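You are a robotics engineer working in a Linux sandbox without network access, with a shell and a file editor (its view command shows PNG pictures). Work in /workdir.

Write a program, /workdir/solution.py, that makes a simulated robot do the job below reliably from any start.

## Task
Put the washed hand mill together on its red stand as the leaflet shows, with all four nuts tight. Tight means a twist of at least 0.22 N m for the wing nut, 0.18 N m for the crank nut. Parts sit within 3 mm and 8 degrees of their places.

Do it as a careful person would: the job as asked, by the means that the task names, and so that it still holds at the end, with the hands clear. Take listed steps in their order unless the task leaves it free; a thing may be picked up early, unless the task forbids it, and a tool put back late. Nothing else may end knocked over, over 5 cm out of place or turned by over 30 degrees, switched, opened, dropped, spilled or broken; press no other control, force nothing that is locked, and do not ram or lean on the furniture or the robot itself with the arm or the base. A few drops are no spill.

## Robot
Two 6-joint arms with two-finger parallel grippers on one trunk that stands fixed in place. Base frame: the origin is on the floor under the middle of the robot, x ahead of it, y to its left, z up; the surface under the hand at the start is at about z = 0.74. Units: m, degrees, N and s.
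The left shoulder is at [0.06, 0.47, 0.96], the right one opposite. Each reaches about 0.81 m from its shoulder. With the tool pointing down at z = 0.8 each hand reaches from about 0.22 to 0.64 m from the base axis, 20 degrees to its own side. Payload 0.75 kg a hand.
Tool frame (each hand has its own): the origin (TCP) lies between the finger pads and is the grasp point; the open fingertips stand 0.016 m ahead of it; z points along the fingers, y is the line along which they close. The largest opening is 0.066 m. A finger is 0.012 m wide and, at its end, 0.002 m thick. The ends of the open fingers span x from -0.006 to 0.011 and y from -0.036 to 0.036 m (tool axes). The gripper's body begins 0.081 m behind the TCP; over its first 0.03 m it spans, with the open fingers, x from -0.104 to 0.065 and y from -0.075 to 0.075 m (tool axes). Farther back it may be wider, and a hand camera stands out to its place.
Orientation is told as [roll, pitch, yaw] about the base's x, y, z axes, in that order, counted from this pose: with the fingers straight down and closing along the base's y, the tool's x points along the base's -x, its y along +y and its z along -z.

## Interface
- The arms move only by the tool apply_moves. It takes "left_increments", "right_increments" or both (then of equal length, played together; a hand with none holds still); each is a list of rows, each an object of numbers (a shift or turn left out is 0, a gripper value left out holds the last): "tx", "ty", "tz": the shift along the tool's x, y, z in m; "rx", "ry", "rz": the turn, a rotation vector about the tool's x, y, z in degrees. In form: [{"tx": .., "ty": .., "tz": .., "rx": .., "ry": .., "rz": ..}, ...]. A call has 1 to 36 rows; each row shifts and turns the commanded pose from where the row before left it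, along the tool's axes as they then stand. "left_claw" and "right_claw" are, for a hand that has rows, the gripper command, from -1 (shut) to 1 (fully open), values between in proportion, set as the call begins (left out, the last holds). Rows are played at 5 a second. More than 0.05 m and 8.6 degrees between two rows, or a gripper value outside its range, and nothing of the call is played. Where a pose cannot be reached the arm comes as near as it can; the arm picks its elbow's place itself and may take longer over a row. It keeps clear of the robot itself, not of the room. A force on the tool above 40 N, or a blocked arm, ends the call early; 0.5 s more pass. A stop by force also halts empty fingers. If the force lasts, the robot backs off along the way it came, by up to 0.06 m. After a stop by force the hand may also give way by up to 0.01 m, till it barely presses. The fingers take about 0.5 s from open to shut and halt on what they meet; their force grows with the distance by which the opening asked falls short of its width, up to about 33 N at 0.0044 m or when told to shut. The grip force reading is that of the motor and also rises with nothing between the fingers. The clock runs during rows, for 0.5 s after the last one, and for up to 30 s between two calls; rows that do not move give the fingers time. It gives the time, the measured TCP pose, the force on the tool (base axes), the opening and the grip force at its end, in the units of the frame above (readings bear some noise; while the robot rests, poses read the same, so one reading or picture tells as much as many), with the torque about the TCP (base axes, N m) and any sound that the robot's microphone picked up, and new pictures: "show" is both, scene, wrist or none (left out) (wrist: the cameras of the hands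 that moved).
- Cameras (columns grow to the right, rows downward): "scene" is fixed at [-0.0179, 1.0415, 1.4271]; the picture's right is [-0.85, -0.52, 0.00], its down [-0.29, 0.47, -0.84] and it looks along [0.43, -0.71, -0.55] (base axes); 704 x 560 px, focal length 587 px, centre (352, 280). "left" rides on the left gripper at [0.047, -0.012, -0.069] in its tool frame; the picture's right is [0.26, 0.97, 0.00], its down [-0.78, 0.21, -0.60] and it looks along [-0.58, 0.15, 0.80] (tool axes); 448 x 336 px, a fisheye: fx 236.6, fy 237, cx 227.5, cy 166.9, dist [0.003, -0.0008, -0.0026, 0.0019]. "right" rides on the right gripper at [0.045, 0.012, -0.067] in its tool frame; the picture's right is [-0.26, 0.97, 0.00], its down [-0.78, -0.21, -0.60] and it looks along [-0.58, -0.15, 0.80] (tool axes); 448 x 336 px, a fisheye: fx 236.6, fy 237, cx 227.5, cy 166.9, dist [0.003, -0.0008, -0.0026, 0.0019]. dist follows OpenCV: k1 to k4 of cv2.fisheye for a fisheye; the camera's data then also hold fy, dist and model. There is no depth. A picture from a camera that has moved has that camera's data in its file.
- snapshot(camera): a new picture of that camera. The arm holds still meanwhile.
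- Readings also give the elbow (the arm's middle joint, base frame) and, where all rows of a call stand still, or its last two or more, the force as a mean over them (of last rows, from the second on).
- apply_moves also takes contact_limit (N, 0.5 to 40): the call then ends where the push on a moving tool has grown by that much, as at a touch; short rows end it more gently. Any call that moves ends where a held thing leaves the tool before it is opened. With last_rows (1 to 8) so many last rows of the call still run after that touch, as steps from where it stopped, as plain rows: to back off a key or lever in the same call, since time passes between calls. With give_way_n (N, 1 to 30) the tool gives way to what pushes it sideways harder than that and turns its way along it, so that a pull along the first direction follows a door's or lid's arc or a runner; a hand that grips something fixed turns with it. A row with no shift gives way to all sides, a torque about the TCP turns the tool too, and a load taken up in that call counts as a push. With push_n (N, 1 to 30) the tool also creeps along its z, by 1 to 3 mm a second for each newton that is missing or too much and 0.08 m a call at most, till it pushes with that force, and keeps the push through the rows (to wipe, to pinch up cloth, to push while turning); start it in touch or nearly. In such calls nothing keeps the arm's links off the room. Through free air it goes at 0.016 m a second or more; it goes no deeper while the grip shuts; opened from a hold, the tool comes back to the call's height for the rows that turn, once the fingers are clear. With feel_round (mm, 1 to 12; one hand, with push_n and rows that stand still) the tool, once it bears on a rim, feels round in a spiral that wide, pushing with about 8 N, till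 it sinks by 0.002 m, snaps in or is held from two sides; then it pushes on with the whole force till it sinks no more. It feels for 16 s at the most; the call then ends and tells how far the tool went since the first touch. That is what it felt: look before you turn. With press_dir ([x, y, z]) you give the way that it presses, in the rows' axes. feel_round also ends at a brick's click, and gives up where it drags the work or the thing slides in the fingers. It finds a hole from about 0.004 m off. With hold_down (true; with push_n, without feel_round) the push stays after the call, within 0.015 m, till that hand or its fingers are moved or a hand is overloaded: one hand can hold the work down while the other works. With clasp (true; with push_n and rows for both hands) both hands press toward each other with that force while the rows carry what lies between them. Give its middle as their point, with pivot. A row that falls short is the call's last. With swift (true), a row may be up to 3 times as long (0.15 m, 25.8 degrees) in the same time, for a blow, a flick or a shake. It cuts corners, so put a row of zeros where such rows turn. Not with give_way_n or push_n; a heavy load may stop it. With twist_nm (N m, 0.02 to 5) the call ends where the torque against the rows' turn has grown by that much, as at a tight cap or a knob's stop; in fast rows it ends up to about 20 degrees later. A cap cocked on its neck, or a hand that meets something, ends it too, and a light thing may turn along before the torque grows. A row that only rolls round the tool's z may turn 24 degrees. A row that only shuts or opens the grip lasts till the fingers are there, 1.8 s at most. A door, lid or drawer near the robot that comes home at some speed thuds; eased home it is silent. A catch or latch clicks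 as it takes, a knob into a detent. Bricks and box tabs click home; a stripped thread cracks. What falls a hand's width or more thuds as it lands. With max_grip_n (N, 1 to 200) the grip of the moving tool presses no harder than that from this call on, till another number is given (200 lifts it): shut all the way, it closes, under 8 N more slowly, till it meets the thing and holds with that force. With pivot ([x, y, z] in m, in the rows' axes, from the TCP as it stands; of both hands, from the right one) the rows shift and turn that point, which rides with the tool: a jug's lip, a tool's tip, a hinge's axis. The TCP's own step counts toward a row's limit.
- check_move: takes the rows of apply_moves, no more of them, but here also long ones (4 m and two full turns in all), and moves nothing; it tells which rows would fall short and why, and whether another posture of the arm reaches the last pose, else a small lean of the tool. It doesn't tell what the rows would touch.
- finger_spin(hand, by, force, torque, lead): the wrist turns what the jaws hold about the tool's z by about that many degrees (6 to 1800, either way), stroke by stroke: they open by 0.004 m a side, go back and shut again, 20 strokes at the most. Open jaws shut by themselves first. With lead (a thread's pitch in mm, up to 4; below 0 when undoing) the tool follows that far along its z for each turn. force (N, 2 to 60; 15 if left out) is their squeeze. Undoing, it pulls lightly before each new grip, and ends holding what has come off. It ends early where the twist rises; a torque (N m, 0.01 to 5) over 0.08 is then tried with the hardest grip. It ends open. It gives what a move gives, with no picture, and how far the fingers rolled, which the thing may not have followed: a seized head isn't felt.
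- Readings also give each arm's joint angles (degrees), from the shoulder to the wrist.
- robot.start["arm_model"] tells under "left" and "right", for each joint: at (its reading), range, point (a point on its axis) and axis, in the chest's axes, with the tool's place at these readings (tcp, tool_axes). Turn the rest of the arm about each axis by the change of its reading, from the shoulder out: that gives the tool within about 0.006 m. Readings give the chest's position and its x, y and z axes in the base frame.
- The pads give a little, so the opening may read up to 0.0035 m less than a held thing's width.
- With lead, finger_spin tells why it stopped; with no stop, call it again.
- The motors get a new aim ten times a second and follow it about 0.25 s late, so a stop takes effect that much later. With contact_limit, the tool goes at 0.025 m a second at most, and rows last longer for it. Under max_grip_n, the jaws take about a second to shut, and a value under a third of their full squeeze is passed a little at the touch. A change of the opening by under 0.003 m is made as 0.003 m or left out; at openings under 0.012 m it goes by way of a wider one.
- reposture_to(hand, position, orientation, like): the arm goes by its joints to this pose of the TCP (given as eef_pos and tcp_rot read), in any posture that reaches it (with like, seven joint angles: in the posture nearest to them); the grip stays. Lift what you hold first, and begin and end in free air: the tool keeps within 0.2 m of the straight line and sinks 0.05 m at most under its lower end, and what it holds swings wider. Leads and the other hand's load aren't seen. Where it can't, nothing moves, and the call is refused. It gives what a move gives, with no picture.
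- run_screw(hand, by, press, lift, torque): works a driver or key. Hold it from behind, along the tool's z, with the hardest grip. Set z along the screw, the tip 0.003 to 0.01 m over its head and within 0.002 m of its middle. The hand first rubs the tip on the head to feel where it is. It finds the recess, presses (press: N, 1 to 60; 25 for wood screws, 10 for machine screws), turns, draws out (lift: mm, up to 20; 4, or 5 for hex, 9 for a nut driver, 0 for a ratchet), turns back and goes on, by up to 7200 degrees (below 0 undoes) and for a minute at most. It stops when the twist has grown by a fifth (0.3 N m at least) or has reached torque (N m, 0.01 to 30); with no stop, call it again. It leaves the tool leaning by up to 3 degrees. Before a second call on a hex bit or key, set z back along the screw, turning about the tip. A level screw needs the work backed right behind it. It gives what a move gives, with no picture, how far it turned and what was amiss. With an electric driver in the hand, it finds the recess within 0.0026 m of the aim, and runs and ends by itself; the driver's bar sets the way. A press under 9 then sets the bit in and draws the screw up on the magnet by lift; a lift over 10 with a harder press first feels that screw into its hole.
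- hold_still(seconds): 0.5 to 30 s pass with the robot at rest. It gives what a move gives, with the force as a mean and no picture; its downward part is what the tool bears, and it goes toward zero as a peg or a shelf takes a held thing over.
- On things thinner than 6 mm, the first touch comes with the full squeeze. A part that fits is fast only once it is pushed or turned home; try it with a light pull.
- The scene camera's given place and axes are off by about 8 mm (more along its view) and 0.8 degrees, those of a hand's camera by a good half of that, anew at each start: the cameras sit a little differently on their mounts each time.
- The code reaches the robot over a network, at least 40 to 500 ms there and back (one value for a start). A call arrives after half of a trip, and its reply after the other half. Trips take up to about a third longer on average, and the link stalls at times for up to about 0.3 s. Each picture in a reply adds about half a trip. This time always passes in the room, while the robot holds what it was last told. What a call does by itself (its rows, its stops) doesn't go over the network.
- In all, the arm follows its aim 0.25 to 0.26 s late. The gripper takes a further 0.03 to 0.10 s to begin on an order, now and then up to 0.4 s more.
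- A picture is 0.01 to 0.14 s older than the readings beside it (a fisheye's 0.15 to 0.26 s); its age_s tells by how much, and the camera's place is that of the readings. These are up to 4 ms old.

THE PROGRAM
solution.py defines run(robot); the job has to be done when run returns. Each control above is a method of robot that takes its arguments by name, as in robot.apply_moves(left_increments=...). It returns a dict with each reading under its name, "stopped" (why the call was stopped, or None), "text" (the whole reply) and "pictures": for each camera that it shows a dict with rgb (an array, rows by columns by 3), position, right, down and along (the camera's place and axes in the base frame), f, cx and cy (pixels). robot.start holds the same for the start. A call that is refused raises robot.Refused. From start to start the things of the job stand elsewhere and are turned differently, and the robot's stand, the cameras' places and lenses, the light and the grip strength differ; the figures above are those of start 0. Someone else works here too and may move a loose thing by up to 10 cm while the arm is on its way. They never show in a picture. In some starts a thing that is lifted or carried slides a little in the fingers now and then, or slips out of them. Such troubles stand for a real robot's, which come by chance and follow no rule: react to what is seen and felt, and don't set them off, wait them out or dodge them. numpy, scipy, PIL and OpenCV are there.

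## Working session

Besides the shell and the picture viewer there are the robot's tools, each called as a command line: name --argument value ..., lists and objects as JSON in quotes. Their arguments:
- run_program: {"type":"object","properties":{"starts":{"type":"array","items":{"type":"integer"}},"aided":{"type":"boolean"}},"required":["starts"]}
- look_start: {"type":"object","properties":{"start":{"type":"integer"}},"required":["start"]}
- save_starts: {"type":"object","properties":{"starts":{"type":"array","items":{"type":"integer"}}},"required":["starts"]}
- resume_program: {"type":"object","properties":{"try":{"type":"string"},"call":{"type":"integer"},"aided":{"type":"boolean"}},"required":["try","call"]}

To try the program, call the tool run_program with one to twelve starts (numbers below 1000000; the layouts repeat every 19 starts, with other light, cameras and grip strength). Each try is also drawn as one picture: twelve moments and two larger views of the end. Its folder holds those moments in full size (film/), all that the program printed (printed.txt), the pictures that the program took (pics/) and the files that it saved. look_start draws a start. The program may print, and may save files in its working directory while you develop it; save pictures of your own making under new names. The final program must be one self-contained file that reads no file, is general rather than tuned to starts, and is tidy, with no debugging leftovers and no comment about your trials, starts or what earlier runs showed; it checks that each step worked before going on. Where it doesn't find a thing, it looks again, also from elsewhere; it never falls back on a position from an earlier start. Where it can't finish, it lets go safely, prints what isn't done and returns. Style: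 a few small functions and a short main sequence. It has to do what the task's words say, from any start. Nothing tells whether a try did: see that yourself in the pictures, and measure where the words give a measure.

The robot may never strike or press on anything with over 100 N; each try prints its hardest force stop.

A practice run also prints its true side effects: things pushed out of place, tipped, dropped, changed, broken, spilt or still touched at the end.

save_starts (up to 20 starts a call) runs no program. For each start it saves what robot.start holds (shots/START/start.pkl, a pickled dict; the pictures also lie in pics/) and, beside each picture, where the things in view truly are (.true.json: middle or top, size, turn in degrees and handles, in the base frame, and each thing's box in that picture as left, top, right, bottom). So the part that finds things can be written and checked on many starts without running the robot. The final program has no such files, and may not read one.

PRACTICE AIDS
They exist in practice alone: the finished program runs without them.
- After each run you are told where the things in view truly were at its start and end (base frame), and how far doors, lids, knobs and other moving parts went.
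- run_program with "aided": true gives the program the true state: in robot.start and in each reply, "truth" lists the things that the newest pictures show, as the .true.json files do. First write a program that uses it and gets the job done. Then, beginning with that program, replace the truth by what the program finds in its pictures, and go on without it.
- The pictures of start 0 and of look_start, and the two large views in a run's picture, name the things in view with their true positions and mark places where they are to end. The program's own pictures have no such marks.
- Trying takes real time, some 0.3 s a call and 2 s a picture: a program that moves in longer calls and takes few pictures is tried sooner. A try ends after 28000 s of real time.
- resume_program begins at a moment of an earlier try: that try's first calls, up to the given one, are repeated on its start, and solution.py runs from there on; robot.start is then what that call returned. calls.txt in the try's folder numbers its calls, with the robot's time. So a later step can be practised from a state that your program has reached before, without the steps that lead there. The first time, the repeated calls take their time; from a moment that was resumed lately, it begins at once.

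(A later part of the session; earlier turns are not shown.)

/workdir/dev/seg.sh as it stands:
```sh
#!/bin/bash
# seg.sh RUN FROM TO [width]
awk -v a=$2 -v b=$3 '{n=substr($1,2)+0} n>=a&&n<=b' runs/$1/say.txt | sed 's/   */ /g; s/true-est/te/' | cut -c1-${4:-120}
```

run_program --starts '[210,212,213,214,215,216,217,218,223,224,225,226]' --aided true

```text
start 210: the program ran to its end; ended at 2808 s after 988 calls; force stops 0; side effects: none; picture: runs/035_start210/film.png
truly, at the start (base frame, m): flanged bush middle [0.317, -0.114, 0.754], turned -69.0 degrees; mill shaft middle [0.54, 0.077, 0.825], turned -90.0 degrees; meal sweeper middle [0.637, 0.029, 0.751], turned 164.0 degrees; round grinding plate middle [0.308, 0.473, 0.749], turned -88.0 degrees; feed auger middle [0.493, -0.072, 0.76], turned -117.0 degrees; guard ring middle [0.324, 0.622, 0.76], turned 90.0 degrees; three-eared grinding plate middle [0.508, 0.518, 0.749], turned -50.0 degrees; brass spacer middle [0.296, 0.387, 0.753], turned 159.0 degrees; rubber buffer middle [0.283, 0.069, 0.744], turned 55.0 degrees; brass spacer middle [0.306, 0.205, 0.753], turned 47.0 degrees; rubber buffer middle [0.327, -0.212, 0.744], turned 140.0 degrees; brass spacer middle [0.399, 0.027, 0.753], turned 112.0 degrees; rubber buffer middle [0.4, 0.082, 0.744], turned -104.0 degrees; mill hopper middle [0.522, 0.746, 0.775], turned -103.0 degrees; mill crank middle [0.493, -0.241, 0.77], turned -13.0 degrees; wing nut middle [0.461, 0.112, 0.749], turned 53.0 degrees
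truly, at the end (base frame, m): mill shaft middle [0.449, 0.26, 0.855], turned 150.0 degrees; round grinding plate middle [0.45, 0.26, 0.825], turned 94.0 degrees; feed auger middle [0.45, 0.26, 0.854], turned 90.0 degrees; guard ring middle [0.452, 0.26, 0.804], turned -88.0 degrees; three-eared grinding plate middle [0.471, 0.261, 0.835], turned -90.0 degrees; brass spacer middle [0.409, 0.331, 0.813], turned -108.0 degrees; rubber buffer middle [0.408, 0.189, 0.837], turned 64.0 degrees; brass spacer middle [0.532, 0.261, 0.813], turned 70.0 degrees; rubber buffer middle [0.409, 0.332, 0.837], turned -175.0 degrees; brass spacer middle [0.409, 0.189, 0.813], turned 52.0 degrees; rubber buffer middle [0.532, 0.26, 0.837], turned -92.0 degrees; mill hopper middle [0.45, 0.261, 0.868], turned -147.0 degrees; mill crank middle [0.449, 0.215, 0.942], turned -90.0 degrees; wing nut middle [0.409, 0.331, 0.853], turned 24.0 degrees; wing nut middle [0.409, 0.189, 0.853], turned -37.0 degrees; wing nut middle [0.532, 0.26, 0.853], turned -94.0 degrees
The mill is put together and its four nuts are tight.

start 212: the program ran to its end; ended at 2365 s after 967 calls; force stops 0; side effects: none; picture: runs/035_start212/film.png
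truly, at the start (base frame, m): flanged bush middle [0.286, -0.011, 0.754], turned 162.0 degrees; mill shaft middle [0.54, 0.177, 0.825], turned -90.0 degrees; meal sweeper middle [0.597, 0.252, 0.751], turned -175.0 degrees; round grinding plate middle [0.348, 0.624, 0.749], turned 66.0 degrees; feed auger middle [0.6, 0.375, 0.76], turned 155.0 degrees; guard ring middle [0.387, 0.816, 0.76], turned 146.0 degrees; three-eared grinding plate middle [0.539, 0.627, 0.749], turned -16.0 degrees; brass spacer middle [0.288, 0.164, 0.753], turned 20.0 degrees; rubber buffer middle [0.49, 0.028, 0.744], turned -73.0 degrees; brass spacer middle [0.354, -0.029, 0.753], turned 120.0 degrees; rubber buffer middle [0.306, 0.029, 0.744], turned -72.0 degrees; brass spacer middle [0.471, 0.21, 0.753], turned -161.0 degrees; rubber buffer middle [0.609, -0.072, 0.744], turned -106.0 degrees; mill hopper middle [0.549, 0.823, 0.775], turned -178.0 degrees; mill crank middle [0.511, -0.1, 0.77], turned -163.0 degrees; wing nut middle [0.291, 0.428, 0.749], turned 115.0 degrees
truly, at the end (base frame, m): mill shaft middle [0.451, 0.36, 0.855], turned -148.0 degrees; round grinding plate middle [0.451, 0.361, 0.825], turned 95.0 degrees; feed auger middle [0.451, 0.361, 0.854], turned 152.0 degrees; guard ring middle [0.451, 0.36, 0.804], turned -88.0 degrees; three-eared grinding plate middle [0.439, 0.343, 0.835], turned 150.0 degrees; brass spacer middle [0.532, 0.36, 0.813], turned 82.0 degrees; rubber buffer middle [0.409, 0.431, 0.837], turned -45.0 degrees; brass spacer middle [0.409, 0.432, 0.813], turned 86.0 degrees; rubber buffer middle [0.532, 0.36, 0.837], turned -30.0 degrees; brass spacer middle [0.409, 0.289, 0.813], turned 143.0 degrees; rubber buffer middle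 [0.409, 0.289, 0.837], turned -43.0 degrees; mill hopper middle [0.45, 0.361, 0.868], turned 135.0 degrees; mill crank middle [0.452, 0.316, 0.942], turned -89.0 degrees; wing nut middle [0.409, 0.431, 0.853], turned 20.0 degrees; wing nut middle [0.409, 0.289, 0.853], turned -49.0 degrees; wing nut middle [0.532, 0.36, 0.853], turned -35.0 degrees
The mill is put together and its four nuts are tight.

start 213: the program ran to its end; ended at 2961 s after 1073 calls; force stops 0; side effects: none; picture: runs/035_start213/film.png
truly, at the start (base frame, m): flanged bush middle [0.604, -0.242, 0.754], turned -138.0 degrees; mill shaft middle [0.54, -0.023, 0.825], turned -90.0 degrees; meal sweeper middle [0.407, -0.009, 0.751], turned -147.0 degrees; round grinding plate middle [0.624, 0.203, 0.749], turned 4.0 degrees; feed auger middle [0.344, -0.184, 0.76], turned -74.0 degrees; guard ring middle [0.328, 0.573, 0.76], turned 76.0 degrees; three-eared grinding plate middle [0.489, 0.358, 0.749], turned -1.0 degrees; brass spacer middle [0.323, -0.118, 0.753], turned -90.0 degrees; rubber buffer middle [0.418, -0.262, 0.744], turned 12.0 degrees; brass spacer middle [0.304, -0.318, 0.753], turned -21.0 degrees; rubber buffer middle [0.621, -0.278, 0.744], turned 23.0 degrees; brass spacer middle [0.324, 0.136, 0.753], turned 97.0 degrees; rubber buffer middle [0.621, -0.079, 0.744], turned -96.0 degrees; mill hopper middle [0.62, 0.54, 0.775], turned 121.0 degrees; mill crank middle [0.486, -0.157, 0.77], turned 147.0 degrees; wing nut middle [0.459, 0.473, 0.749], turned 143.0 degrees
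truly, at the end (base frame, m): mill shaft middle [0.45, 0.16, 0.855], turned -86.0 degrees; meal sweeper middle [0.456, 0.151, 0.804], turned 35.0 degrees; round grinding plate middle [0.45, 0.16, 0.825], turned 95.0 degrees; feed auger middle [0.45, 0.16, 0.854], turned 34.0 degrees; guard ring middle [0.452, 0.16, 0.804], turned -89.0 degrees; three-eared grinding plate middle [0.441, 0.178, 0.835], turned 30.0 degrees; brass spacer middle [0.409, 0.231, 0.813], turned -83.0 degrees; rubber buffer middle [0.532, 0.16, 0.837], turned 35.0 degrees; brass spacer middle [0.532, 0.159, 0.813], turned 29.0 degrees; rubber buffer middle [0.409, 0.231, 0.837], turned 72.0 degrees; brass spacer middle [0.408, 0.089, 0.813], turned -30.0 degrees; rubber buffer middle [0.409, 0.088, 0.837], turned -71.0 degrees; mill hopper middle [0.451, 0.16, 0.868], turned 84.0 degrees; mill crank middle [0.451, 0.116, 0.942], turned -89.0 degrees; wing nut middle [0.409, 0.231, 0.853], turned -179.0 degrees; wing nut middle [0.409, 0.089, 0.853], turned -40.0 degrees
Starting over, as the sweeper is not where it was.
The mill is put together and its four nuts are tight.

start 214: the program ran to its end; ended at 3168 s after 1166 calls; force stops 0; side effects: none; picture: runs/035_start214/film.png
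truly, at the start (base frame, m): flanged bush middle [0.53, 0.203, 0.762], turned -114.0 degrees; mill shaft middle [0.54, -0.023, 0.825], turned -90.0 degrees; meal sweeper middle [0.43, 0.015, 0.751], turned -144.0 degrees; round grinding plate middle [0.395, 0.412, 0.749], turned 89.0 degrees; feed auger middle [0.72, -0.252, 0.76], turned -70.0 degrees; guard ring middle [0.365, 0.554, 0.76], turned 17.0 degrees; three-eared grinding plate middle [0.59, 0.368, 0.749], turned -127.0 degrees; brass spacer middle [0.55, -0.223, 0.753], turned 42.0 degrees; rubber buffer middle [0.304, 0.016, 0.744], turned -43.0 degrees; brass spacer middle [0.334, -0.036, 0.753], turned -61.0 degrees; rubber buffer middle [0.433, -0.12, 0.744], turned 34.0 degrees; brass spacer middle [0.475, -0.158, 0.753], turned -112.0 degrees; rubber buffer middle [0.365, -0.159, 0.744], turned 70.0 degrees; mill hopper middle [0.587, 0.611, 0.775], turned 28.0 degrees; mill crank middle [0.464, -0.279, 0.77], turned 87.0 degrees; wing nut middle [0.296, 0.186, 0.749], turned -169.0 degrees
truly, at the end (base frame, m): mill shaft middle [0.45, 0.159, 0.855], turned -147.0 degrees; round grinding plate middle [0.45, 0.159, 0.825], turned 32.0 degrees; feed auger middle [0.45, 0.159, 0.854], turned 157.0 degrees; guard ring middle [0.452, 0.16, 0.804], turned -87.0 degrees; three-eared grinding plate middle [0.439, 0.142, 0.835], turned 149.0 degrees; brass spacer middle [0.409, 0.089, 0.813], turned 50.0 degrees; rubber buffer middle [0.409, 0.089, 0.837], turned -40.0 degrees; brass spacer middle [0.409, 0.232, 0.813], turned -94.0 degrees; rubber buffer middle [0.409, 0.231, 0.837], turned 80.0 degrees; brass spacer middle [0.532, 0.16, 0.813], turned -164.0 degrees; rubber buffer middle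 [0.533, 0.16, 0.837], turned 52.0 degrees; mill hopper middle [0.45, 0.16, 0.868], turned -22.0 degrees; mill crank middle [0.45, 0.115, 0.942], turned -91.0 degrees; wing nut middle [0.532, 0.16, 0.853], turned -20.0 degrees; wing nut middle [0.409, 0.231, 0.853], turned 22.0 degrees; wing nut middle [0.409, 0.089, 0.853], turned -32.0 degrees
Starting over, as the left arm was stopped (stopped in row 6 (left hand): the held thing left the tool; the commanded pose is now the measured one).
Starting over, as the left arm was stopped (stopped in row 13 (left hand): the held thing left the tool; the commanded pose is now the measured one).
The mill is put together and its four nuts are tight.

start 215: the program ran to its end; ended at 2896 s after 1114 calls; force stops 1, the hardest at 40 N; side effects: none; picture: runs/035_start215/film.png
truly, at the start (base frame, m): flanged bush middle [0.416, -0.079, 0.754], turned -40.0 degrees; mill shaft middle [0.59, 0.027, 0.825], turned -90.0 degrees; meal sweeper middle [0.448, 0.039, 0.751], turned 16.0 degrees; round grinding plate middle [0.378, 0.374, 0.749], turned -133.0 degrees; feed auger middle [0.308, 0.209, 0.76], turned -29.0 degrees; guard ring middle [0.391, 0.564, 0.76], turned 106.0 degrees; three-eared grinding plate middle [0.56, 0.445, 0.749], turned -90.0 degrees; brass spacer middle [0.639, 0.054, 0.753], turned 27.0 degrees; rubber buffer middle [0.353, -0.121, 0.744], turned -120.0 degrees; brass spacer middle [0.674, 0.108, 0.753], turned 27.0 degrees; rubber buffer middle [0.437, -0.141, 0.744], turned 29.0 degrees; brass spacer middle [0.531, -0.008, 0.753], turned 55.0 degrees; rubber buffer middle [0.622, -0.103, 0.744], turned 3.0 degrees; mill hopper middle [0.596, 0.612, 0.775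], turned 165.0 degrees; mill crank middle [0.552, -0.187, 0.77], turned 156.0 degrees; wing nut middle [0.596, 0.123, 0.749], turned 127.0 degrees
truly, at the end (base frame, m): mill shaft middle [0.5, 0.211, 0.855], turned -151.0 degrees; meal sweeper middle [0.489, 0.211, 0.804], turned -90.0 degrees; round grinding plate middle [0.5, 0.211, 0.825], turned -146.0 degrees; feed auger middle [0.501, 0.211, 0.854], turned -91.0 degrees; guard ring middle [0.503, 0.21, 0.804], turned -87.0 degrees; three-eared grinding plate middle [0.521, 0.209, 0.835], turned -90.0 degrees; brass spacer middle [0.459, 0.281, 0.813], turned 37.0 degrees; rubber buffer middle [0.582, 0.211, 0.837], turned -139.0 degrees; brass spacer middle [0.581, 0.21, 0.813], turned -67.0 degrees; rubber buffer middle [0.459, 0.28, 0.837], turned 87.0 degrees; brass spacer middle [0.459, 0.139, 0.813], turned 116.0 degrees; rubber buffer middle [0.46, 0.139, 0.837], turned 12.0 degrees; mill hopper middle [0.501, 0.209, 0.868], turned 117.0 degrees; mill crank middle [0.5, 0.166, 0.942], turned -89.0 degrees; wing nut middle [0.459, 0.281, 0.853], turned -152.0 degrees; wing nut middle [0.459, 0.139, 0.853], turned -42.0 degrees
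Starting over, as the left arm was stopped (stopped in row 1 (left hand): the force on the tool passed its limit at 40 N (the readings are from after the stop); the commanded pose is now the measured one).
The mill is put together and its four nuts are tight.

start 216: the program ran to its end; ended at 2551 s after 1022 calls; force stops 0; side effects: none; picture: runs/035_start216/film.png
truly, at the start (base frame, m): flanged bush middle [0.412, -0.122, 0.763], turned 177.0 degrees; mill shaft middle [0.54, 0.177, 0.825], turned -90.0 degrees; meal sweeper middle [0.462, 0.006, 0.751], turned 147.0 degrees; round grinding plate middle [0.336, 0.522, 0.749], turned 72.0 degrees; feed auger middle [0.666, 0.271, 0.76], turned -177.0 degrees; guard ring middle [0.359, 0.815, 0.76], turned 163.0 degrees; three-eared grinding plate middle [0.591, 0.557, 0.749], turned 63.0 degrees; brass spacer middle [0.364, 0.231, 0.753], turned 14.0 degrees; rubber buffer middle [0.309, -0.019, 0.744], turned -73.0 degrees; brass spacer middle [0.337, 0.274, 0.753], turned 74.0 degrees; rubber buffer middle [0.284, -0.095, 0.744], turned -84.0 degrees; brass spacer middle [0.494, 0.176, 0.753], turned -168.0 degrees; rubber buffer middle [0.408, -0.123, 0.744], turned -60.0 degrees; mill hopper middle [0.575, 0.781, 0.775], turned -144.0 degrees; mill crank middle [0.608, -0.029, 0.77], turned -61.0 degrees; wing nut middle [0.326, 0.711, 0.749], turned 1.0 degrees
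truly, at the end (base frame, m): mill shaft middle [0.451, 0.36, 0.855], turned 91.0 degrees; meal sweeper middle [0.439, 0.359, 0.804], turned -85.0 degrees; round grinding plate middle [0.451, 0.36, 0.825], turned -24.0 degrees; feed auger middle [0.451, 0.361, 0.854], turned 31.0 degrees; guard ring middle [0.452, 0.36, 0.804], turned -88.0 degrees; three-eared grinding plate middle [0.44, 0.379, 0.835], turned 30.0 degrees; brass spacer middle [0.532, 0.361, 0.813], turned 84.0 degrees; rubber buffer middle [0.408, 0.431, 0.837], turned -11.0 degrees; brass spacer middle [0.409, 0.431, 0.813], turned -167.0 degrees; rubber buffer middle [0.532, 0.36, 0.837], turned -104.0 degrees; brass spacer middle [0.409, 0.289, 0.813], turned -135.0 degrees; rubber buffer middle [0.409, 0.289, 0.837], turned 4.0 degrees; mill hopper middle [0.45, 0.36, 0.868], turned 166.0 degrees; mill crank middle [0.451, 0.316, 0.942], turned -90.0 degrees; wing nut middle [0.409, 0.431, 0.853], turned 23.0 degrees; wing nut middle [0.409, 0.289, 0.853], turned 137.0 degrees
Starting over, as the round plate is not where it was.
Starting over, as the eared plate sticks on its way down.
The mill is put together and its four nuts are tight.

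start 217: the program ran to its end; ended at 2912 s after 1041 calls; force stops 0; side effects: none; picture: runs/035_start217/film.png
truly, at the start (base frame, m): flanged bush middle [0.614, -0.217, 0.754], turned 89.0 degrees; mill shaft middle [0.54, -0.023, 0.825], turned -90.0 degrees; meal sweeper middle [0.625, 0.122, 0.751], turned -127.0 degrees; round grinding plate middle [0.354, 0.386, 0.749], turned 68.0 degrees; feed auger middle [0.399, -0.074, 0.76], turned -96.0 degrees; guard ring middle [0.417, 0.622, 0.76], turned 171.0 degrees; three-eared grinding plate middle [0.562, 0.371, 0.749], turned -74.0 degrees; brass spacer middle [0.297, 0.187, 0.753], turned -42.0 degrees; rubber buffer middle [0.326, -0.136, 0.744], turned 147.0 degrees; brass spacer middle [0.289, -0.036, 0.753], turned -71.0 degrees; rubber buffer middle [0.505, -0.295, 0.744], turned 137.0 degrees; brass spacer middle [0.292, 0.005, 0.753], turned -86.0 degrees; rubber buffer middle [0.274, 0.073, 0.744], turned -39.0 degrees; mill hopper middle [0.588, 0.57, 0.775], turned 16.0 degrees; mill crank middle [0.642, -0.034, 0.77], turned 114.0 degrees; wing nut middle [0.277, 0.125, 0.749], turned 176.0 degrees
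truly, at the end (base frame, m): mill shaft middle [0.45, 0.159, 0.855], turned -88.0 degrees; meal sweeper middle [0.439, 0.158, 0.804], turned -86.0 degrees; round grinding plate middle [0.45, 0.159, 0.825], turned 157.0 degrees; feed auger middle [0.45, 0.159, 0.854], turned -27.0 degrees; guard ring middle [0.453, 0.161, 0.804], turned -87.0 degrees; three-eared grinding plate middle [0.471, 0.159, 0.835], turned -90.0 degrees; brass spacer middle [0.532, 0.16, 0.813], turned 6.0 degrees; rubber buffer middle [0.409, 0.232, 0.837], turned 156.0 degrees; brass spacer middle [0.409, 0.088, 0.813], turned -96.0 degrees; rubber buffer middle [0.409, 0.088, 0.837], turned 138.0 degrees; brass spacer middle [0.409, 0.231, 0.813], turned -48.0 degrees; rubber buffer middle [0.531, 0.16, 0.837], turned -25.0 degrees; mill hopper middle [0.451, 0.16, 0.868], turned -14.0 degrees; mill crank middle [0.449, 0.115, 0.942], turned -91.0 degrees; wing nut middle [0.409, 0.089, 0.853], turned -38.0 degrees; wing nut middle [0.409, 0.231, 0.853], turned 16.0 degrees
The mill is put together and its four nuts are tight.

start 218: the program ran to its end; ended at 2628 s after 1035 calls; force stops 0; side effects: none; picture: runs/035_start218/film.png
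truly, at the start (base frame, m): flanged bush middle [0.329, -0.406, 0.754], turned -171.0 degrees; mill shaft middle [0.54, -0.223, 0.825], turned -90.0 degrees; meal sweeper middle [0.587, -0.078, 0.751], turned -122.0 degrees; round grinding plate middle [0.304, 0.036, 0.749], turned 61.0 degrees; feed auger middle [0.402, -0.299, 0.76], turned 30.0 degrees; guard ring middle [0.37, 0.436, 0.76], turned -156.0 degrees; three-eared grinding plate middle [0.562, 0.219, 0.749], turned -160.0 degrees; brass spacer middle [0.478, -0.28, 0.753], turned 28.0 degrees; rubber buffer middle [0.389, -0.225, 0.744], turned 89.0 degrees; brass spacer middle [0.379, -0.378, 0.753], turned 37.0 degrees; rubber buffer middle [0.272, -0.405, 0.744], turned 158.0 degrees; brass spacer middle [0.349, -0.55, 0.753], turned 11.0 degrees; rubber buffer middle [0.636, -0.232, 0.744], turned 158.0 degrees; mill hopper middle [0.551, 0.447, 0.775], turned -127.0 degrees; mill crank middle [0.477, -0.415, 0.77], turned 154.0 degrees; wing nut middle [0.412, 0.07, 0.749], turned 74.0 degrees
truly, at the end (base frame, m): mill shaft middle [0.45, -0.04, 0.856], turned 63.0 degrees; round grinding plate middle [0.45, -0.04, 0.825], turned -172.0 degrees; feed auger middle [0.45, -0.04, 0.854], turned -117.0 degrees; guard ring middle [0.453, -0.041, 0.804], turned -92.0 degrees; three-eared grinding plate middle [0.44, -0.058, 0.835], turned 150.0 degrees; brass spacer middle [0.409, -0.112, 0.813], turned 26.0 degrees; rubber buffer middle [0.409, 0.031, 0.837], turned -103.0 degrees; brass spacer middle [0.532, -0.04, 0.813], turned -31.0 degrees; brass spacer middle [0.409, 0.03, 0.813], turned -36.0 degrees; rubber buffer middle [0.409, -0.111, 0.837], turned -175.0 degrees; mill hopper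 middle [0.451, -0.041, 0.868], turned -129.0 degrees; mill crank middle [0.474, -0.077, 0.942], turned -57.0 degrees; wing nut middle [0.409, -0.111, 0.853], turned 141.0 degrees; wing nut middle [0.409, 0.031, 0.853], turned -137.0 degrees; crank nut middle [0.45, -0.04, 0.935], turned 168.0 degrees
Starting over, as the round plate is not where it was.
Stopped, as the right arm was stopped (stopped in row 12 (right hand): the torque grew by the amount asked; the commanded pose is now the measured one). Not in place: nothing

start 223: the program ran to its end; ended at 2503 s after 1003 calls; force stops 0; side effects: none; picture: runs/035_start223/film.png
truly, at the start (base frame, m): flanged bush middle [0.612, -0.146, 0.754], turned -160.0 degrees; mill shaft middle [0.54, -0.023, 0.825], turned -90.0 degrees; meal sweeper middle [0.626, 0.095, 0.751], turned 10.0 degrees; round grinding plate middle [0.335, 0.346, 0.749], turned -51.0 degrees; feed auger middle [0.283, -0.092, 0.76], turned 27.0 degrees; guard ring middle [0.357, 0.538, 0.76], turned 169.0 degrees; three-eared grinding plate middle [0.586, 0.345, 0.749], turned 107.0 degrees; brass spacer middle [0.618, -0.016, 0.753], turned -177.0 degrees; rubber buffer middle [0.402, -0.069, 0.744], turned -71.0 degrees; brass spacer middle [0.352, -0.146, 0.753], turned -149.0 degrees; rubber buffer middle [0.275, 0.033, 0.744], turned -1.0 degrees; brass spacer middle [0.345, -0.032, 0.753], turned -55.0 degrees; rubber buffer middle [0.61, -0.213, 0.744], turned -136.0 degrees; mill hopper middle [0.56, 0.662, 0.775], turned -132.0 degrees; mill crank middle [0.471, -0.006, 0.77], turned 65.0 degrees; wing nut middle [0.275, 0.122, 0.749], turned -6.0 degrees
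truly, at the end (base frame, m): mill shaft middle [0.451, 0.16, 0.855], turned 31.0 degrees; meal sweeper middle [0.446, 0.15, 0.804], turned -25.0 degrees; round grinding plate middle [0.451, 0.16, 0.825], turned 155.0 degrees; feed auger middle [0.451, 0.16, 0.854], turned -89.0 degrees; guard ring middle [0.452, 0.16, 0.804], turned -89.0 degrees; three-eared grinding plate middle [0.441, 0.178, 0.835], turned 30.0 degrees; brass spacer middle [0.409, 0.09, 0.813], turned -175.0 degrees; rubber buffer middle [0.532, 0.161, 0.837], turned -113.0 degrees; brass spacer middle [0.532, 0.16, 0.813], turned 167.0 degrees; rubber buffer middle [0.408, 0.089, 0.837], turned 8.0 degrees; brass spacer middle [0.408, 0.231, 0.813], turned -14.0 degrees; rubber buffer middle [0.409, 0.231, 0.837], turned -84.0 degrees; mill hopper middle [0.451, 0.159, 0.868], turned 141.0 degrees; mill crank middle [0.451, 0.116, 0.942], turned -89.0 degrees; wing nut middle [0.409, 0.089, 0.853], turned -38.0 degrees; wing nut middle [0.409, 0.231, 0.853], turned 17.0 degrees
Starting over, as the bush is not where it was.
The mill is put together and its four nuts are tight.

start 224: the program ran to its end; ended at 2725 s after 1104 calls; force stops 0; side effects: none; picture: runs/035_start224/film.png
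truly, at the start (base frame, m): flanged bush middle [0.353, -0.024, 0.754], turned 90.0 degrees; mill shaft middle [0.59, 0.027, 0.825], turned -90.0 degrees; meal sweeper middle [0.449, 0.042, 0.751], turned 16.0 degrees; round grinding plate middle [0.365, 0.509, 0.749], turned 113.0 degrees; feed auger middle [0.351, -0.165, 0.76], turned 172.0 degrees; guard ring middle [0.506, 0.675, 0.76], turned 174.0 degrees; three-eared grinding plate middle [0.617, 0.465, 0.749], turned -6.0 degrees; brass spacer middle [0.481, -0.123, 0.753], turned -9.0 degrees; rubber buffer middle [0.524, -0.101, 0.744], turned 122.0 degrees; brass spacer middle [0.705, 0.184, 0.753], turned 155.0 degrees; rubber buffer middle [0.492, -0.315, 0.744], turned -127.0 degrees; brass spacer middle [0.355, 0.254, 0.753], turned 31.0 degrees; rubber buffer middle [0.397, -0.035, 0.744], turned -93.0 degrees; mill hopper middle [0.698, 0.65, 0.775], turned 132.0 degrees; mill crank middle [0.708, -0.117, 0.77], turned 105.0 degrees; wing nut middle [0.479, 0.409, 0.749], turned -143.0 degrees
truly, at the end (base frame, m): mill shaft middle [0.5, 0.21, 0.855], turned 33.0 degrees; round grinding plate middle [0.5, 0.21, 0.825], turned -145.0 degrees; feed auger middle [0.5, 0.21, 0.854], turned -27.0 degrees; guard ring middle [0.503, 0.21, 0.804], turned -92.0 degrees; three-eared grinding plate middle [0.49, 0.228, 0.835], turned 30.0 degrees; brass spacer middle [0.459, 0.281, 0.813], turned -30.0 degrees; rubber buffer middle [0.459, 0.139, 0.837], turned -139.0 degrees; brass spacer middle [0.582, 0.21, 0.813], turned -173.0 degrees; rubber buffer middle [0.46, 0.28, 0.837], turned -64.0 degrees; brass spacer middle [0.459, 0.139, 0.813], turned -17.0 degrees; rubber buffer middle [0.582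, 0.209, 0.837], turned -61.0 degrees; mill hopper middle [0.5, 0.21, 0.868], turned 131.0 degrees; mill crank middle [0.501, 0.166, 0.942], turned -88.0 degrees; wing nut middle [0.459, 0.281, 0.853], turned -165.0 degrees; wing nut middle [0.582, 0.21, 0.853], turned 164.0 degrees; wing nut middle [0.459, 0.139, 0.853], turned -39.0 degrees
Starting over, as the left arm was stopped (stopped in row 4 (left hand): the held thing left the tool; the commanded pose is now the measured one).
Starting over, as the left arm was stopped (stopped in row 11 (left hand): the held thing left the tool; the commanded pose is now the measured one).
Starting over, as the eared plate sticks on its way down.
The mill is put together and its four nuts are tight.

start 225: the program ran to its end; ended at 2698 s after 1067 calls; force stops 0; side effects: none; picture: runs/035_start225/film.png
truly, at the start (base frame, m): flanged bush middle [0.335, -0.313, 0.754], turned 12.0 degrees; mill shaft middle [0.54, -0.023, 0.825], turned -90.0 degrees; meal sweeper middle [0.653, -0.22, 0.751], turned -174.0 degrees; round grinding plate middle [0.294, 0.335, 0.749], turned -87.0 degrees; feed auger middle [0.366, -0.036, 0.76], turned 42.0 degrees; guard ring middle [0.368, 0.517, 0.76], turned -170.0 degrees; three-eared grinding plate middle [0.59, 0.386, 0.749], turned -26.0 degrees; brass spacer middle [0.622, 0.201, 0.753], turned -67.0 degrees; rubber buffer middle [0.612, 0.151, 0.744], turned 129.0 degrees; brass spacer middle [0.461, -0.11, 0.753], turned -138.0 degrees; rubber buffer middle [0.483, 0.037, 0.744], turned 56.0 degrees; brass spacer middle [0.451, -0.049, 0.753], turned 53.0 degrees; rubber buffer middle [0.529, -0.188, 0.744], turned 155.0 degrees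; mill hopper middle [0.573, 0.63, 0.775], turned 15.0 degrees; mill crank middle [0.27, -0.16, 0.77], turned -87.0 degrees; wing nut middle [0.347, 0.117, 0.749], turned 41.0 degrees
truly, at the end (base frame, m): mill shaft middle [0.451, 0.16, 0.855], turned 94.0 degrees; round grinding plate middle [0.451, 0.161, 0.825], turned -142.0 degrees; feed auger middle [0.45, 0.161, 0.854], turned -25.0 degrees; guard ring middle [0.454, 0.16, 0.804], turned -91.0 degrees; three-eared grinding plate middle [0.471, 0.16, 0.835], turned -90.0 degrees; brass spacer middle [0.532, 0.16, 0.813], turned -154.0 degrees; rubber buffer middle [0.532, 0.161, 0.837], turned 69.0 degrees; brass spacer middle [0.409, 0.231, 0.813], turned -74.0 degrees; rubber buffer middle [0.409, 0.23, 0.837], turned 46.0 degrees; brass spacer middle [0.409, 0.089, 0.813], turned 125.0 degrees; rubber buffer middle [0.409, 0.088, 0.837], turned -145.0 degrees; mill hopper middle [0.451, 0.16, 0.868], turned -29.0 degrees; mill crank middle [0.451, 0.116, 0.942], turned -89.0 degrees; wing nut middle [0.532, 0.16, 0.853], turned -111.0 degrees; wing nut middle [0.409, 0.231, 0.853], turned -158.0 degrees; wing nut middle [0.409, 0.089, 0.853], turned -49.0 degrees
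Starting over, as the left arm was stopped (stopped in row 24 (left hand): the held thing left the tool; the commanded pose is now the measured one).
Starting over, as the left arm was stopped (stopped in row 18 (left hand): the held thing left the tool; the commanded pose is now the measured one).
The mill is put together and its four nuts are tight.

start 226: the program ran to its end; ended at 2551 s after 976 calls; force stops 0; side effects: none; picture: runs/035_start226/film.png
truly, at the start (base frame, m): flanged bush middle [0.298, -0.086, 0.754], turned -123.0 degrees; mill shaft middle [0.59, 0.027, 0.825], turned -90.0 degrees; meal sweeper middle [0.52, 0.012, 0.751], turned -92.0 degrees; round grinding plate middle [0.375, 0.404, 0.749], turned -107.0 degrees; feed auger middle [0.656, 0.169, 0.76], turned -48.0 degrees; guard ring middle [0.402, 0.614, 0.76], turned -125.0 degrees; three-eared grinding plate middle [0.601, 0.425, 0.749], turned -171.0 degrees; brass spacer middle [0.327, 0.122, 0.753], turned -60.0 degrees; rubber buffer middle [0.348, -0.184, 0.744], turned -54.0 degrees; brass spacer middle [0.411, 0.31, 0.753], turned 6.0 degrees; rubber buffer middle [0.385, -0.096, 0.744], turned 135.0 degrees; brass spacer middle [0.371, 0.143, 0.753], turned -179.0 degrees; rubber buffer middle [0.381, -0.028, 0.744], turned -133.0 degrees; mill hopper middle [0.608, 0.622, 0.775], turned -177.0 degrees; mill crank middle [0.701, -0.178, 0.77], turned 0.0 degrees; wing nut middle [0.637, 0.258, 0.749], turned -36.0 degrees
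truly, at the end (base frame, m): mill shaft middle [0.499, 0.209, 0.855], turned -26.0 degrees; round grinding plate middle [0.499, 0.209, 0.825], turned -24.0 degrees; feed auger middle [0.499, 0.209, 0.854], turned -87.0 degrees; guard ring middle [0.501, 0.21, 0.804], turned -90.0 degrees; three-eared grinding plate middle [0.49, 0.192, 0.835], turned 150.0 degrees; brass spacer middle [0.459, 0.139, 0.813], turned -113.0 degrees; rubber buffer middle [0.458, 0.138, 0.837], turned -44.0 degrees; brass spacer middle [0.582, 0.21, 0.813], turned -26.0 degrees; rubber buffer middle [0.581, 0.21, 0.837], turned 110.0 degrees; brass spacer middle [0.46, 0.281, 0.813], turned -150.0 degrees; rubber buffer middle [0.458, 0.281, 0.837], turned -111.0 degrees; mill hopper middle [0.5, 0.209, 0.868], turned 110.0 degrees; mill crank middle [0.499, 0.165, 0.942], turned -90.0 degrees; wing nut middle [0.459, 0.281, 0.853], turned -157.0 degrees; wing nut middle [0.582, 0.21, 0.853], turned -19.0 degrees; wing nut middle [0.459, 0.139, 0.853], turned 112.0 degrees
The mill is put together and its four nuts are tight.
```

```bash
cd /workdir; n=$(grep "== point" runs/035_start218/say.txt | cut -d']' -f1 | tr -d '['); bash dev/seg.sh 035_start218 $((n-22)) 1100 170 | grep -v "truth wing" | head -70; grep -n "force on the tool" runs/035_start215/say.txt | cut -c1-60
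```

```text
[986] shut 30.9 of 31.4 True
[986] nut 189.2 j5 -162 gap 30.9
[988] roll 324 j5 161 gap 30.9 F [-1.1 -1.4 0.7] M 0.03
[991] truth mill crank [425.0 -4.0 941.0] 125 1
[991] fit see_mill crank 1 sup 0.56 [-0.1 0.0 0.1 0.0 -0.0 0.0]
[992] glide settle [-0.8 -0.8 -2.2] miss [0.2 0.3 0.4] 0.3deg F [4.7 5.3 1.4]
[993] shut 30.3 of 31.4 True
[993] nut 188.4 j5 -162 gap 30.3
[995] !! call Trouble the right arm was stopped (stopped in row 17 (right hand): the torque grew by the amount asked; the commanded pose is now the measured one)
[997] truth mill crank [490.0 -23.0 942.0] 23 0
[997] fit see_mill crank 1 sup 0.50 [-0.5 0.0 0.0 0.0 -0.0 -0.0]
[998] glide settle [1.7 7.5 0.1] miss [0.5 -0.7 -4.2] 0.9deg F [-2.8 -3.0 0.3]
[999] glide settle [-0.5 0.7 4.2] miss [0.1 -0.2 -0.3] 0.2deg F [5.1 5.2 1.2]
[1000] shut 30.9 of 31.4 True
[1000] nut 187.9 j5 -125 gap 30.9
[1002] roll 11 j5 -117 gap 30.3 F [7.2 8.4 1.6] M 0.41
[1002] twist 0.41 j5 -117 [7.2 8.4 1.6]
[1003] roll -3 j5 -116 gap 30.3 F [4.7 4.7 0.4] M 0.01
[1006] glide withdraw [0.0 0.0 30.0] miss [0.4 0.2 -0.5] 0.1deg F [-3.5 -4.3 -1.2]
[1008] fit see_mill crank 2 sup 0.58 [0.4 0.3 0.1 -0.0 0.0 -0.0]
[1008] seated 0.6 crank nut [1.3 0.6] sup 0.60 
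[1008] == point
[1008] wrench right tilt 8
[1010] glide approach_nut [0.2 0.4 -21.4] miss [0.2 -0.0 0.9] 0.3deg F [4.9 3.2 0.8]
[1012] truth mill crank [491.0 -22.0 942.0] 24 0
[1012] fit see_mill crank 1 sup 0.51 [-0.1 -0.2 -0.1 0.0 0.0 0.0]
[1013] glide settle [-0.3 -0.2 -4.1] miss [-0.1 0.2 -2.6] 0.2deg F [-2.0 -3.2 -0.6]
[1014] glide settle [0.1 -0.2 2.6] miss [0.4 0.5 1.8] 0.3deg F [0.4 0.2 -1.8]
[1015] glide settle [-0.4 -0.5 -1.8] miss [-0.3 -0.1 -1.0] 0.1deg F [-0.3 0.2 0.2]
[1016] shut 30.9 of 31.4 True
[1016] nut 187.1 j5 -150 gap 30.9
[1017] glide point_crank [-0.4 -0.0 0.0] miss [0.6 -0.2 -0.1] 0.1deg F [4.4 4.8 0.1]
[1018] roll 300 j5 150 gap 31.3 F [1.6 0.7 -9.1] M -0.04
[1020] glide withdraw [0.0 0.0 30.0] miss [0.7 0.3 0.0] 0.1deg F [-3.9 -4.6 -1.5]
[1022] turn crank sup 0.67 yaw 83
[1024] glide approach_nut [0.8 0.6 -21.8] miss [-0.4 -0.0 3.3] 0.3deg F [3.4 4.5 0.5]
[1026] truth mill crank [455.0 4.0 942.0] 83 0
[1026] fit see_mill crank 1 sup 0.62 [-0.4 0.0 0.2 -0.0 -0.0 -0.1]
[1027] glide settle [0.5 -1.0 -4.0] miss [0.4 -0.2 -1.1] 0.1deg F [0.8 1.0 1.8]
[1028] shut 30.9 of 31.4 True
[1028] nut 189.2 j5 -87 gap 30.9
[1029] glide point_crank [-0.5 1.1 0.0] miss [0.6 -0.9 0.0] 0.1deg F [-5.0 -3.5 -0.1]
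[1030] !! call Trouble the right arm was stopped (stopped in row 12 (right hand): the torque grew by the amount asked; the commanded pose is now the measured one)
[1030] PRINT Stopped, as the right arm was stopped (stopped in row 12 (right hand): the torque grew by the amount asked; the commanded pose is now the measured one). Not 
[1030] Traceback (most recent call last):
[1030] recover [None, None]
[1032] glide withdraw [0.0 0.0 21.0] miss [-0.0 -0.2 -4.1] 0.5deg F [-3.4 -4.0 -1.4]
[1033] glide withdraw [0.0 0.2 4.1] miss [0.5 -0.7 -0.3] 0.6deg F [-4.3 -4.5 -2.6]
[1035] end rss 282 wall 3158 cpu 179
1026:[1049] !! call Trouble the left arm was stopped (stoppe
1027:[1049] PRINT Starting over, as the left arm was stopped
```

```bash
cd /workdir && bash dev/seg.sh 035_start215 1020 1085 150 | grep -v "truth wing\|see_mill"
```

```text
[1022] truth mill crank [546.0 210.0 940.0] 1 3
[1023] glide settle [0.7 -1.9 -3.2] miss [-0.4 0.9 -1.0] 0.4deg F [-2.3 2.3 -0.2]
[1024] shut 30.4 of 31.4 True
[1024] nut 189.6 j5 -162 gap 30.4
[1026] roll 324 j5 161 gap 30.6 F [3.5 -0.7 3.2] M 0.08
[1029] truth mill crank [519.0 170.0 942.0] -65 0
[1030] glide settle [-0.4 1.8 0.6] miss [-0.6 -1.2 -0.1] 0.3deg F [4.2 -2.4 -0.2]
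[1031] glide settle [0.6 1.2 0.1] miss [-0.5 -1.4 -0.8] 0.2deg F [-3.8 2.2 -1.4]
[1032] glide settle [0.5 1.4 0.8] miss [-1.0 -0.9 1.1] 0.1deg F [4.3 -2.1 0.4]
[1033] glide settle [1.0 0.9 -1.1] miss [-0.1 -0.0 -1.6] 0.3deg F [-3.2 1.7 -0.2]
[1034] glide settle [0.1 0.0 1.6] miss [-0.5 0.2 0.8] 0.1deg F [3.3 -2.6 0.6]
[1035] shut 30.4 of 31.4 True
[1035] nut 189.1 j5 -162 gap 30.4
[1037] roll 324 j5 161 gap 30.4 F [2.9 -0.9 -0.2] M 0.14
[1040] truth mill crank [541.0 193.0 942.0] -22 0
[1041] glide settle [0.7 -1.6 -3.3] miss [0.3 1.2 0.1] 0.2deg F [-3.7 2.1 -1.1]
[1042] shut 30.7 of 31.4 True
[1042] nut 189.7 j5 -162 gap 30.7
[1044] roll 303 j5 139 gap 30.7 F [3.6 -2.0 7.2] M 0.14
[1047] truth mill crank [534.0 238.0 942.0] 39 0
[1048] glide settle [-1.6 0.7 1.9] miss [0.7 -0.2 0.7] 0.1deg F [4.0 -1.8 0.4]
[1049] !! call Trouble the left arm was stopped (stopped in row 1 (left hand): the force on the tool passed its limit at 40 N (the readings are from a
[1049] PRINT Starting over, as the left arm was stopped (stopped in row 1 (left hand): the force on the tool passed its limit at 40 N (the readings ar
[1049] recover [None, None]
[1051] glide withdraw [0.0 0.0 18.0] miss [-0.9 0.5 -1.4] 0.2deg F [0.7 -0.2 -1.7]
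[1053] seated 1.3 crank nut [1.4 1.3] sup 0.72 
[1053] wrench left tilt 0
[1055] glide approach_nut [-1.4 0.8 -22.2] miss [-0.7 1.0 -4.6] 0.4deg F [1.4 -0.6 0.6]
[1057] truth mill crank [533.0 240.0 942.0] 42 0
[1058] glide settle [1.3 -1.6 2.2] miss [-1.0 1.2 -1.6] 0.4deg F [-2.5 1.6 -0.1]
[1059] glide settle [1.0 -1.2 1.6] miss [0.6 0.1 2.5] 0.3deg F [2.2 -0.8 -0.5]
[1060] glide settle [-0.6 -0.1 -2.5] miss [0.2 0.2 -0.8] 0.1deg F [-1.0 -0.2 0.2]
[1061] shut 30.6 of 31.4 True
[1061] nut 188.5 j5 -162 gap 30.6
[1063] roll 320 j5 157 gap 30.6 F [2.0 -0.4 5.4] M 0.12
[1066] truth mill crank [503.0 255.0 942.0] 85 0
[1067] glide settle [0.9 0.3 5.9] miss [-0.2 -1.0 -0.4] 0.1deg F [0.3 0.7 -0.6]
[1068] shut 30.2 of 31.4 True
[1068] nut 188.3 j5 -125 gap 30.2
[1070] roll 11 j5 -115 gap 30.6 F [6.9 -3.1 -0.9] M 0.23
[1070] twist 0.24 j5 -115 [6.9 -3.1 -0.9]
[1071] roll 5 j5 -110 gap 30.6 F [8.1 -3.5 0.6] M 0.17
[1071] twist 0.18 j5 -110 [8.1 -3.5 0.6]
[1072] roll 7 j5 -104 gap 30.6 F [9.2 -3.6 -0.1] M 0.19
[1072] twist 0.20 j5 -104 [9.2 -3.6 -0.1]
[1073] roll 6 j5 -97 gap 30.6 F [8.7 -4.0 -0.3] M 0.23
[1073] twist 0.24 j5 -97 [8.7 -4.0 -0.3]
[1074] roll 5 j5 -92 gap 30.6 F [8.4 -4.7 0.8] M 0.19
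[1074] twist 0.20 j5 -92 [8.4 -4.7 0.8]
[1075] roll 7 j5 -85 gap 30.6 F [8.8 -4.8 0.3] M 0.17
[1075] twist 0.18 j5 -85 [8.8 -4.8 0.3]
[1076] roll 7 j5 -79 gap 30.6 F [7.6 -4.2 0.3] M 0.24
[1076] twist 0.24 j5 -79 [7.6 -4.2 0.3]
[1077] roll 5 j5 -73 gap 30.6 F [6.5 -4.2 0.3] M 0.21
[1077] twist 0.22 j5 -73 [6.5 -4.2 0.3]
[1078] roll 6 j5 -68 gap 30.6 F [8.5 -4.8 0.6] M 0.32
[1078] twist 0.32 j5 -68 [8.5 -4.8 0.6]
[1079] roll 4 j5 -63 gap 30.6 F [6.8 -4.9 -0.3] M 0.27
[1079] twist 0.27 j5 -63 [6.8 -4.9 -0.3]
[1080] roll 4 j5 -59 gap 30.6 F [6.0 -3.5 0.3] M 0.35
[1080] twist 0.35 j5 -59 [6.0 -3.5 0.3]
[1081] roll -3 j5 -59 gap 30.6 F [5.6 -2.4 -0.3] M 0.02
[1084] glide withdraw [0.0 0.0 30.0] miss [0.6 -0.4 0.8] 0.0deg F [0.3 -0.6 -1.4]
```

```bash
cd /workdir && for s in 216 224; do n=$(grep "PRINT.*sticks" runs/035_start$s/say.txt | cut -d']' -f1 | tr -d '['); bash dev/seg.sh 035_start$s $((n-13)) $((n+1)) 130 | grep -v "peck\|!!"; bash dev/seg.sh 035_start$s $((n+2)) $((n+45)) 130 | grep "ferry\|ready\|seated\|peck"| head -8; done
```

```text
[276] shut 57.0 of 58.0 True
[277] load eared plate sup 0.52/0.52 [0.2 0.6 0.3 0.0 0.0 0.0] gap 57.0 te [-24.8 30.8 -1.3] tilt 0 z 9
[278] glide withdraw [0.0 0.0 30.0] miss [-3.8 -0.3 -9.7] 1.2deg F [1.4 0.3 -7.1]
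[279] glide withdraw [3.8 0.3 9.7] miss [-0.3 -0.1 -1.3] 0.2deg F [4.1 1.4 -6.8]
[280] load eared plate sup 0.53/0.54 [0.0 -0.0 0.0 0.1 -0.9 0.2] gap 57.0 te [-24.8 31.4 -0.5] tilt 1 z 38
[284] glide lower [1.9 0.5 -89.3] miss [1.8 2.2 3.1] 0.5deg F [0.9 0.2 -3.5]
[285] load eared plate sup 0.52/0.53 [0.0 -0.0 0.0 0.0 0.0 -0.0] gap 57.0 te [-38.4 19.3 0.2] tilt 0 z 131
[285] fit see_mill spacer 1 sup 0.56 [0.5 0.2 0.1 0.0 -0.0 0.0]
[286] glide lower [-1.2 -2.1 -5.5] miss [0.3 1.2 1.3] 0.3deg F [-0.2 0.1 -3.8]
[287] glide lower [-0.3 -1.2 -8.3] miss [0.8 0.7 1.7] 0.3deg F [-0.3 -0.9 -2.5]
[288] glide lower [-0.8 -0.7 -4.2] miss [1.0 0.4 2.0] 0.4deg F [0.5 -0.4 -2.8]
[289] glide put_on [-1.0 -0.4 -23.0] miss [3.0 -1.1 12.0] 1.3deg F [-12.5 2.0 20.7]
[289] PRINT Starting over, as the eared plate sticks on its way down.
[289] recover [None, 'eared plate']
[290] shut 57.0 of 58.0 True
[292] ferry eared plate (458,359,148 l9) L1.9 g0 t16/25 -> (580,570,5 l0)
[302] ready eared plate (580,570,6 l0) L1.2 g0 t16/16 slide 0
[318] peck
[326] seated 0.8 eared plate [1.1 0.8] sup 0.62 te [-37.0 20.1 -0.2] tilt 0 z 95
[329] ready buffer (290,-96,5 l0) L0.8 g0 t16/16 slide 4
[373] glide lower [0.4 -0.6 -88.0] miss [-0.2 -0.2 1.3] 0.4deg F [0.1 0.5 -3.4]
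[374] load eared plate sup 0.58/0.59 [0.0 0.0 0.0 -0.0 0.1 -0.1] gap 57.2 te [-3.8 1.7 0.2] tilt 0 z 130
[374] fit see_mill spacer 1 sup 0.50 [0.3 0.0 -0.1 -0.0 0.0 0.0]
[375] glide lower [0.5 0.2 -3.8] miss [0.0 0.3 0.5] 0.3deg F [1.3 -1.2 -4.7]
[376] glide lower [-0.0 -0.3 -7.5] miss [0.1 0.8 1.5] 0.3deg F [-1.5 1.0 -3.1]
[377] glide lower [-0.1 -0.8 -4.0] miss [0.3 0.2 4.2] 0.5deg F [-1.9 1.6 -0.7]
[378] glide lower [-0.3 -0.2 7.8] miss [-0.7 1.2 -3.0] 0.5deg F [1.1 -0.3 -7.9]
[379] load eared plate sup 0.51/0.55 [0.1 0.0 -0.0 -0.0 -2.5 -0.4] gap 57.2 te [-4.0 1.9 1.6] tilt 3 z 126
[379] fit see_mill spacer 1 sup 0.50 [0.0 0.0 -0.0 -0.0 -0.0 0.0]
[380] glide lower [0.7 -1.2 0.3] miss [-1.6 -0.2 1.7] 0.3deg F [-3.5 1.0 -5.4]
[381] glide lower [1.5 0.2 -8.7] miss [-0.7 0.0 1.7] 0.1deg F [-1.6 0.4 -4.5]
[382] glide lower [0.7 -0.0 -4.2] miss [-0.8 0.5 1.1] 0.3deg F [-0.3 0.6 -3.8]
[383] glide put_on [0.7 -0.4 -22.1] miss [0.8 -0.6 10.3] 0.9deg F [-5.5 4.6 12.5]
[383] PRINT Starting over, as the eared plate sticks on its way down.
[383] recover [None, 'eared plate']
[384] shut 57.2 of 58.0 True
[386] ferry eared plate (503,208,147 l1) L6.6 g0 t13/12 -> (640,450,5 l0)
[396] ready eared plate (639,449,4 l0) L1.2 g0 t16/16 slide 0
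[410] peck
[419] seated 0.8 eared plate [0.3 0.8] sup 0.63 te [-33.3 19.0 -0.3] tilt 0 z 95
[422] ready buffer (398,-35,5 l0) L0.8 g0 t8/8 slide 4
```

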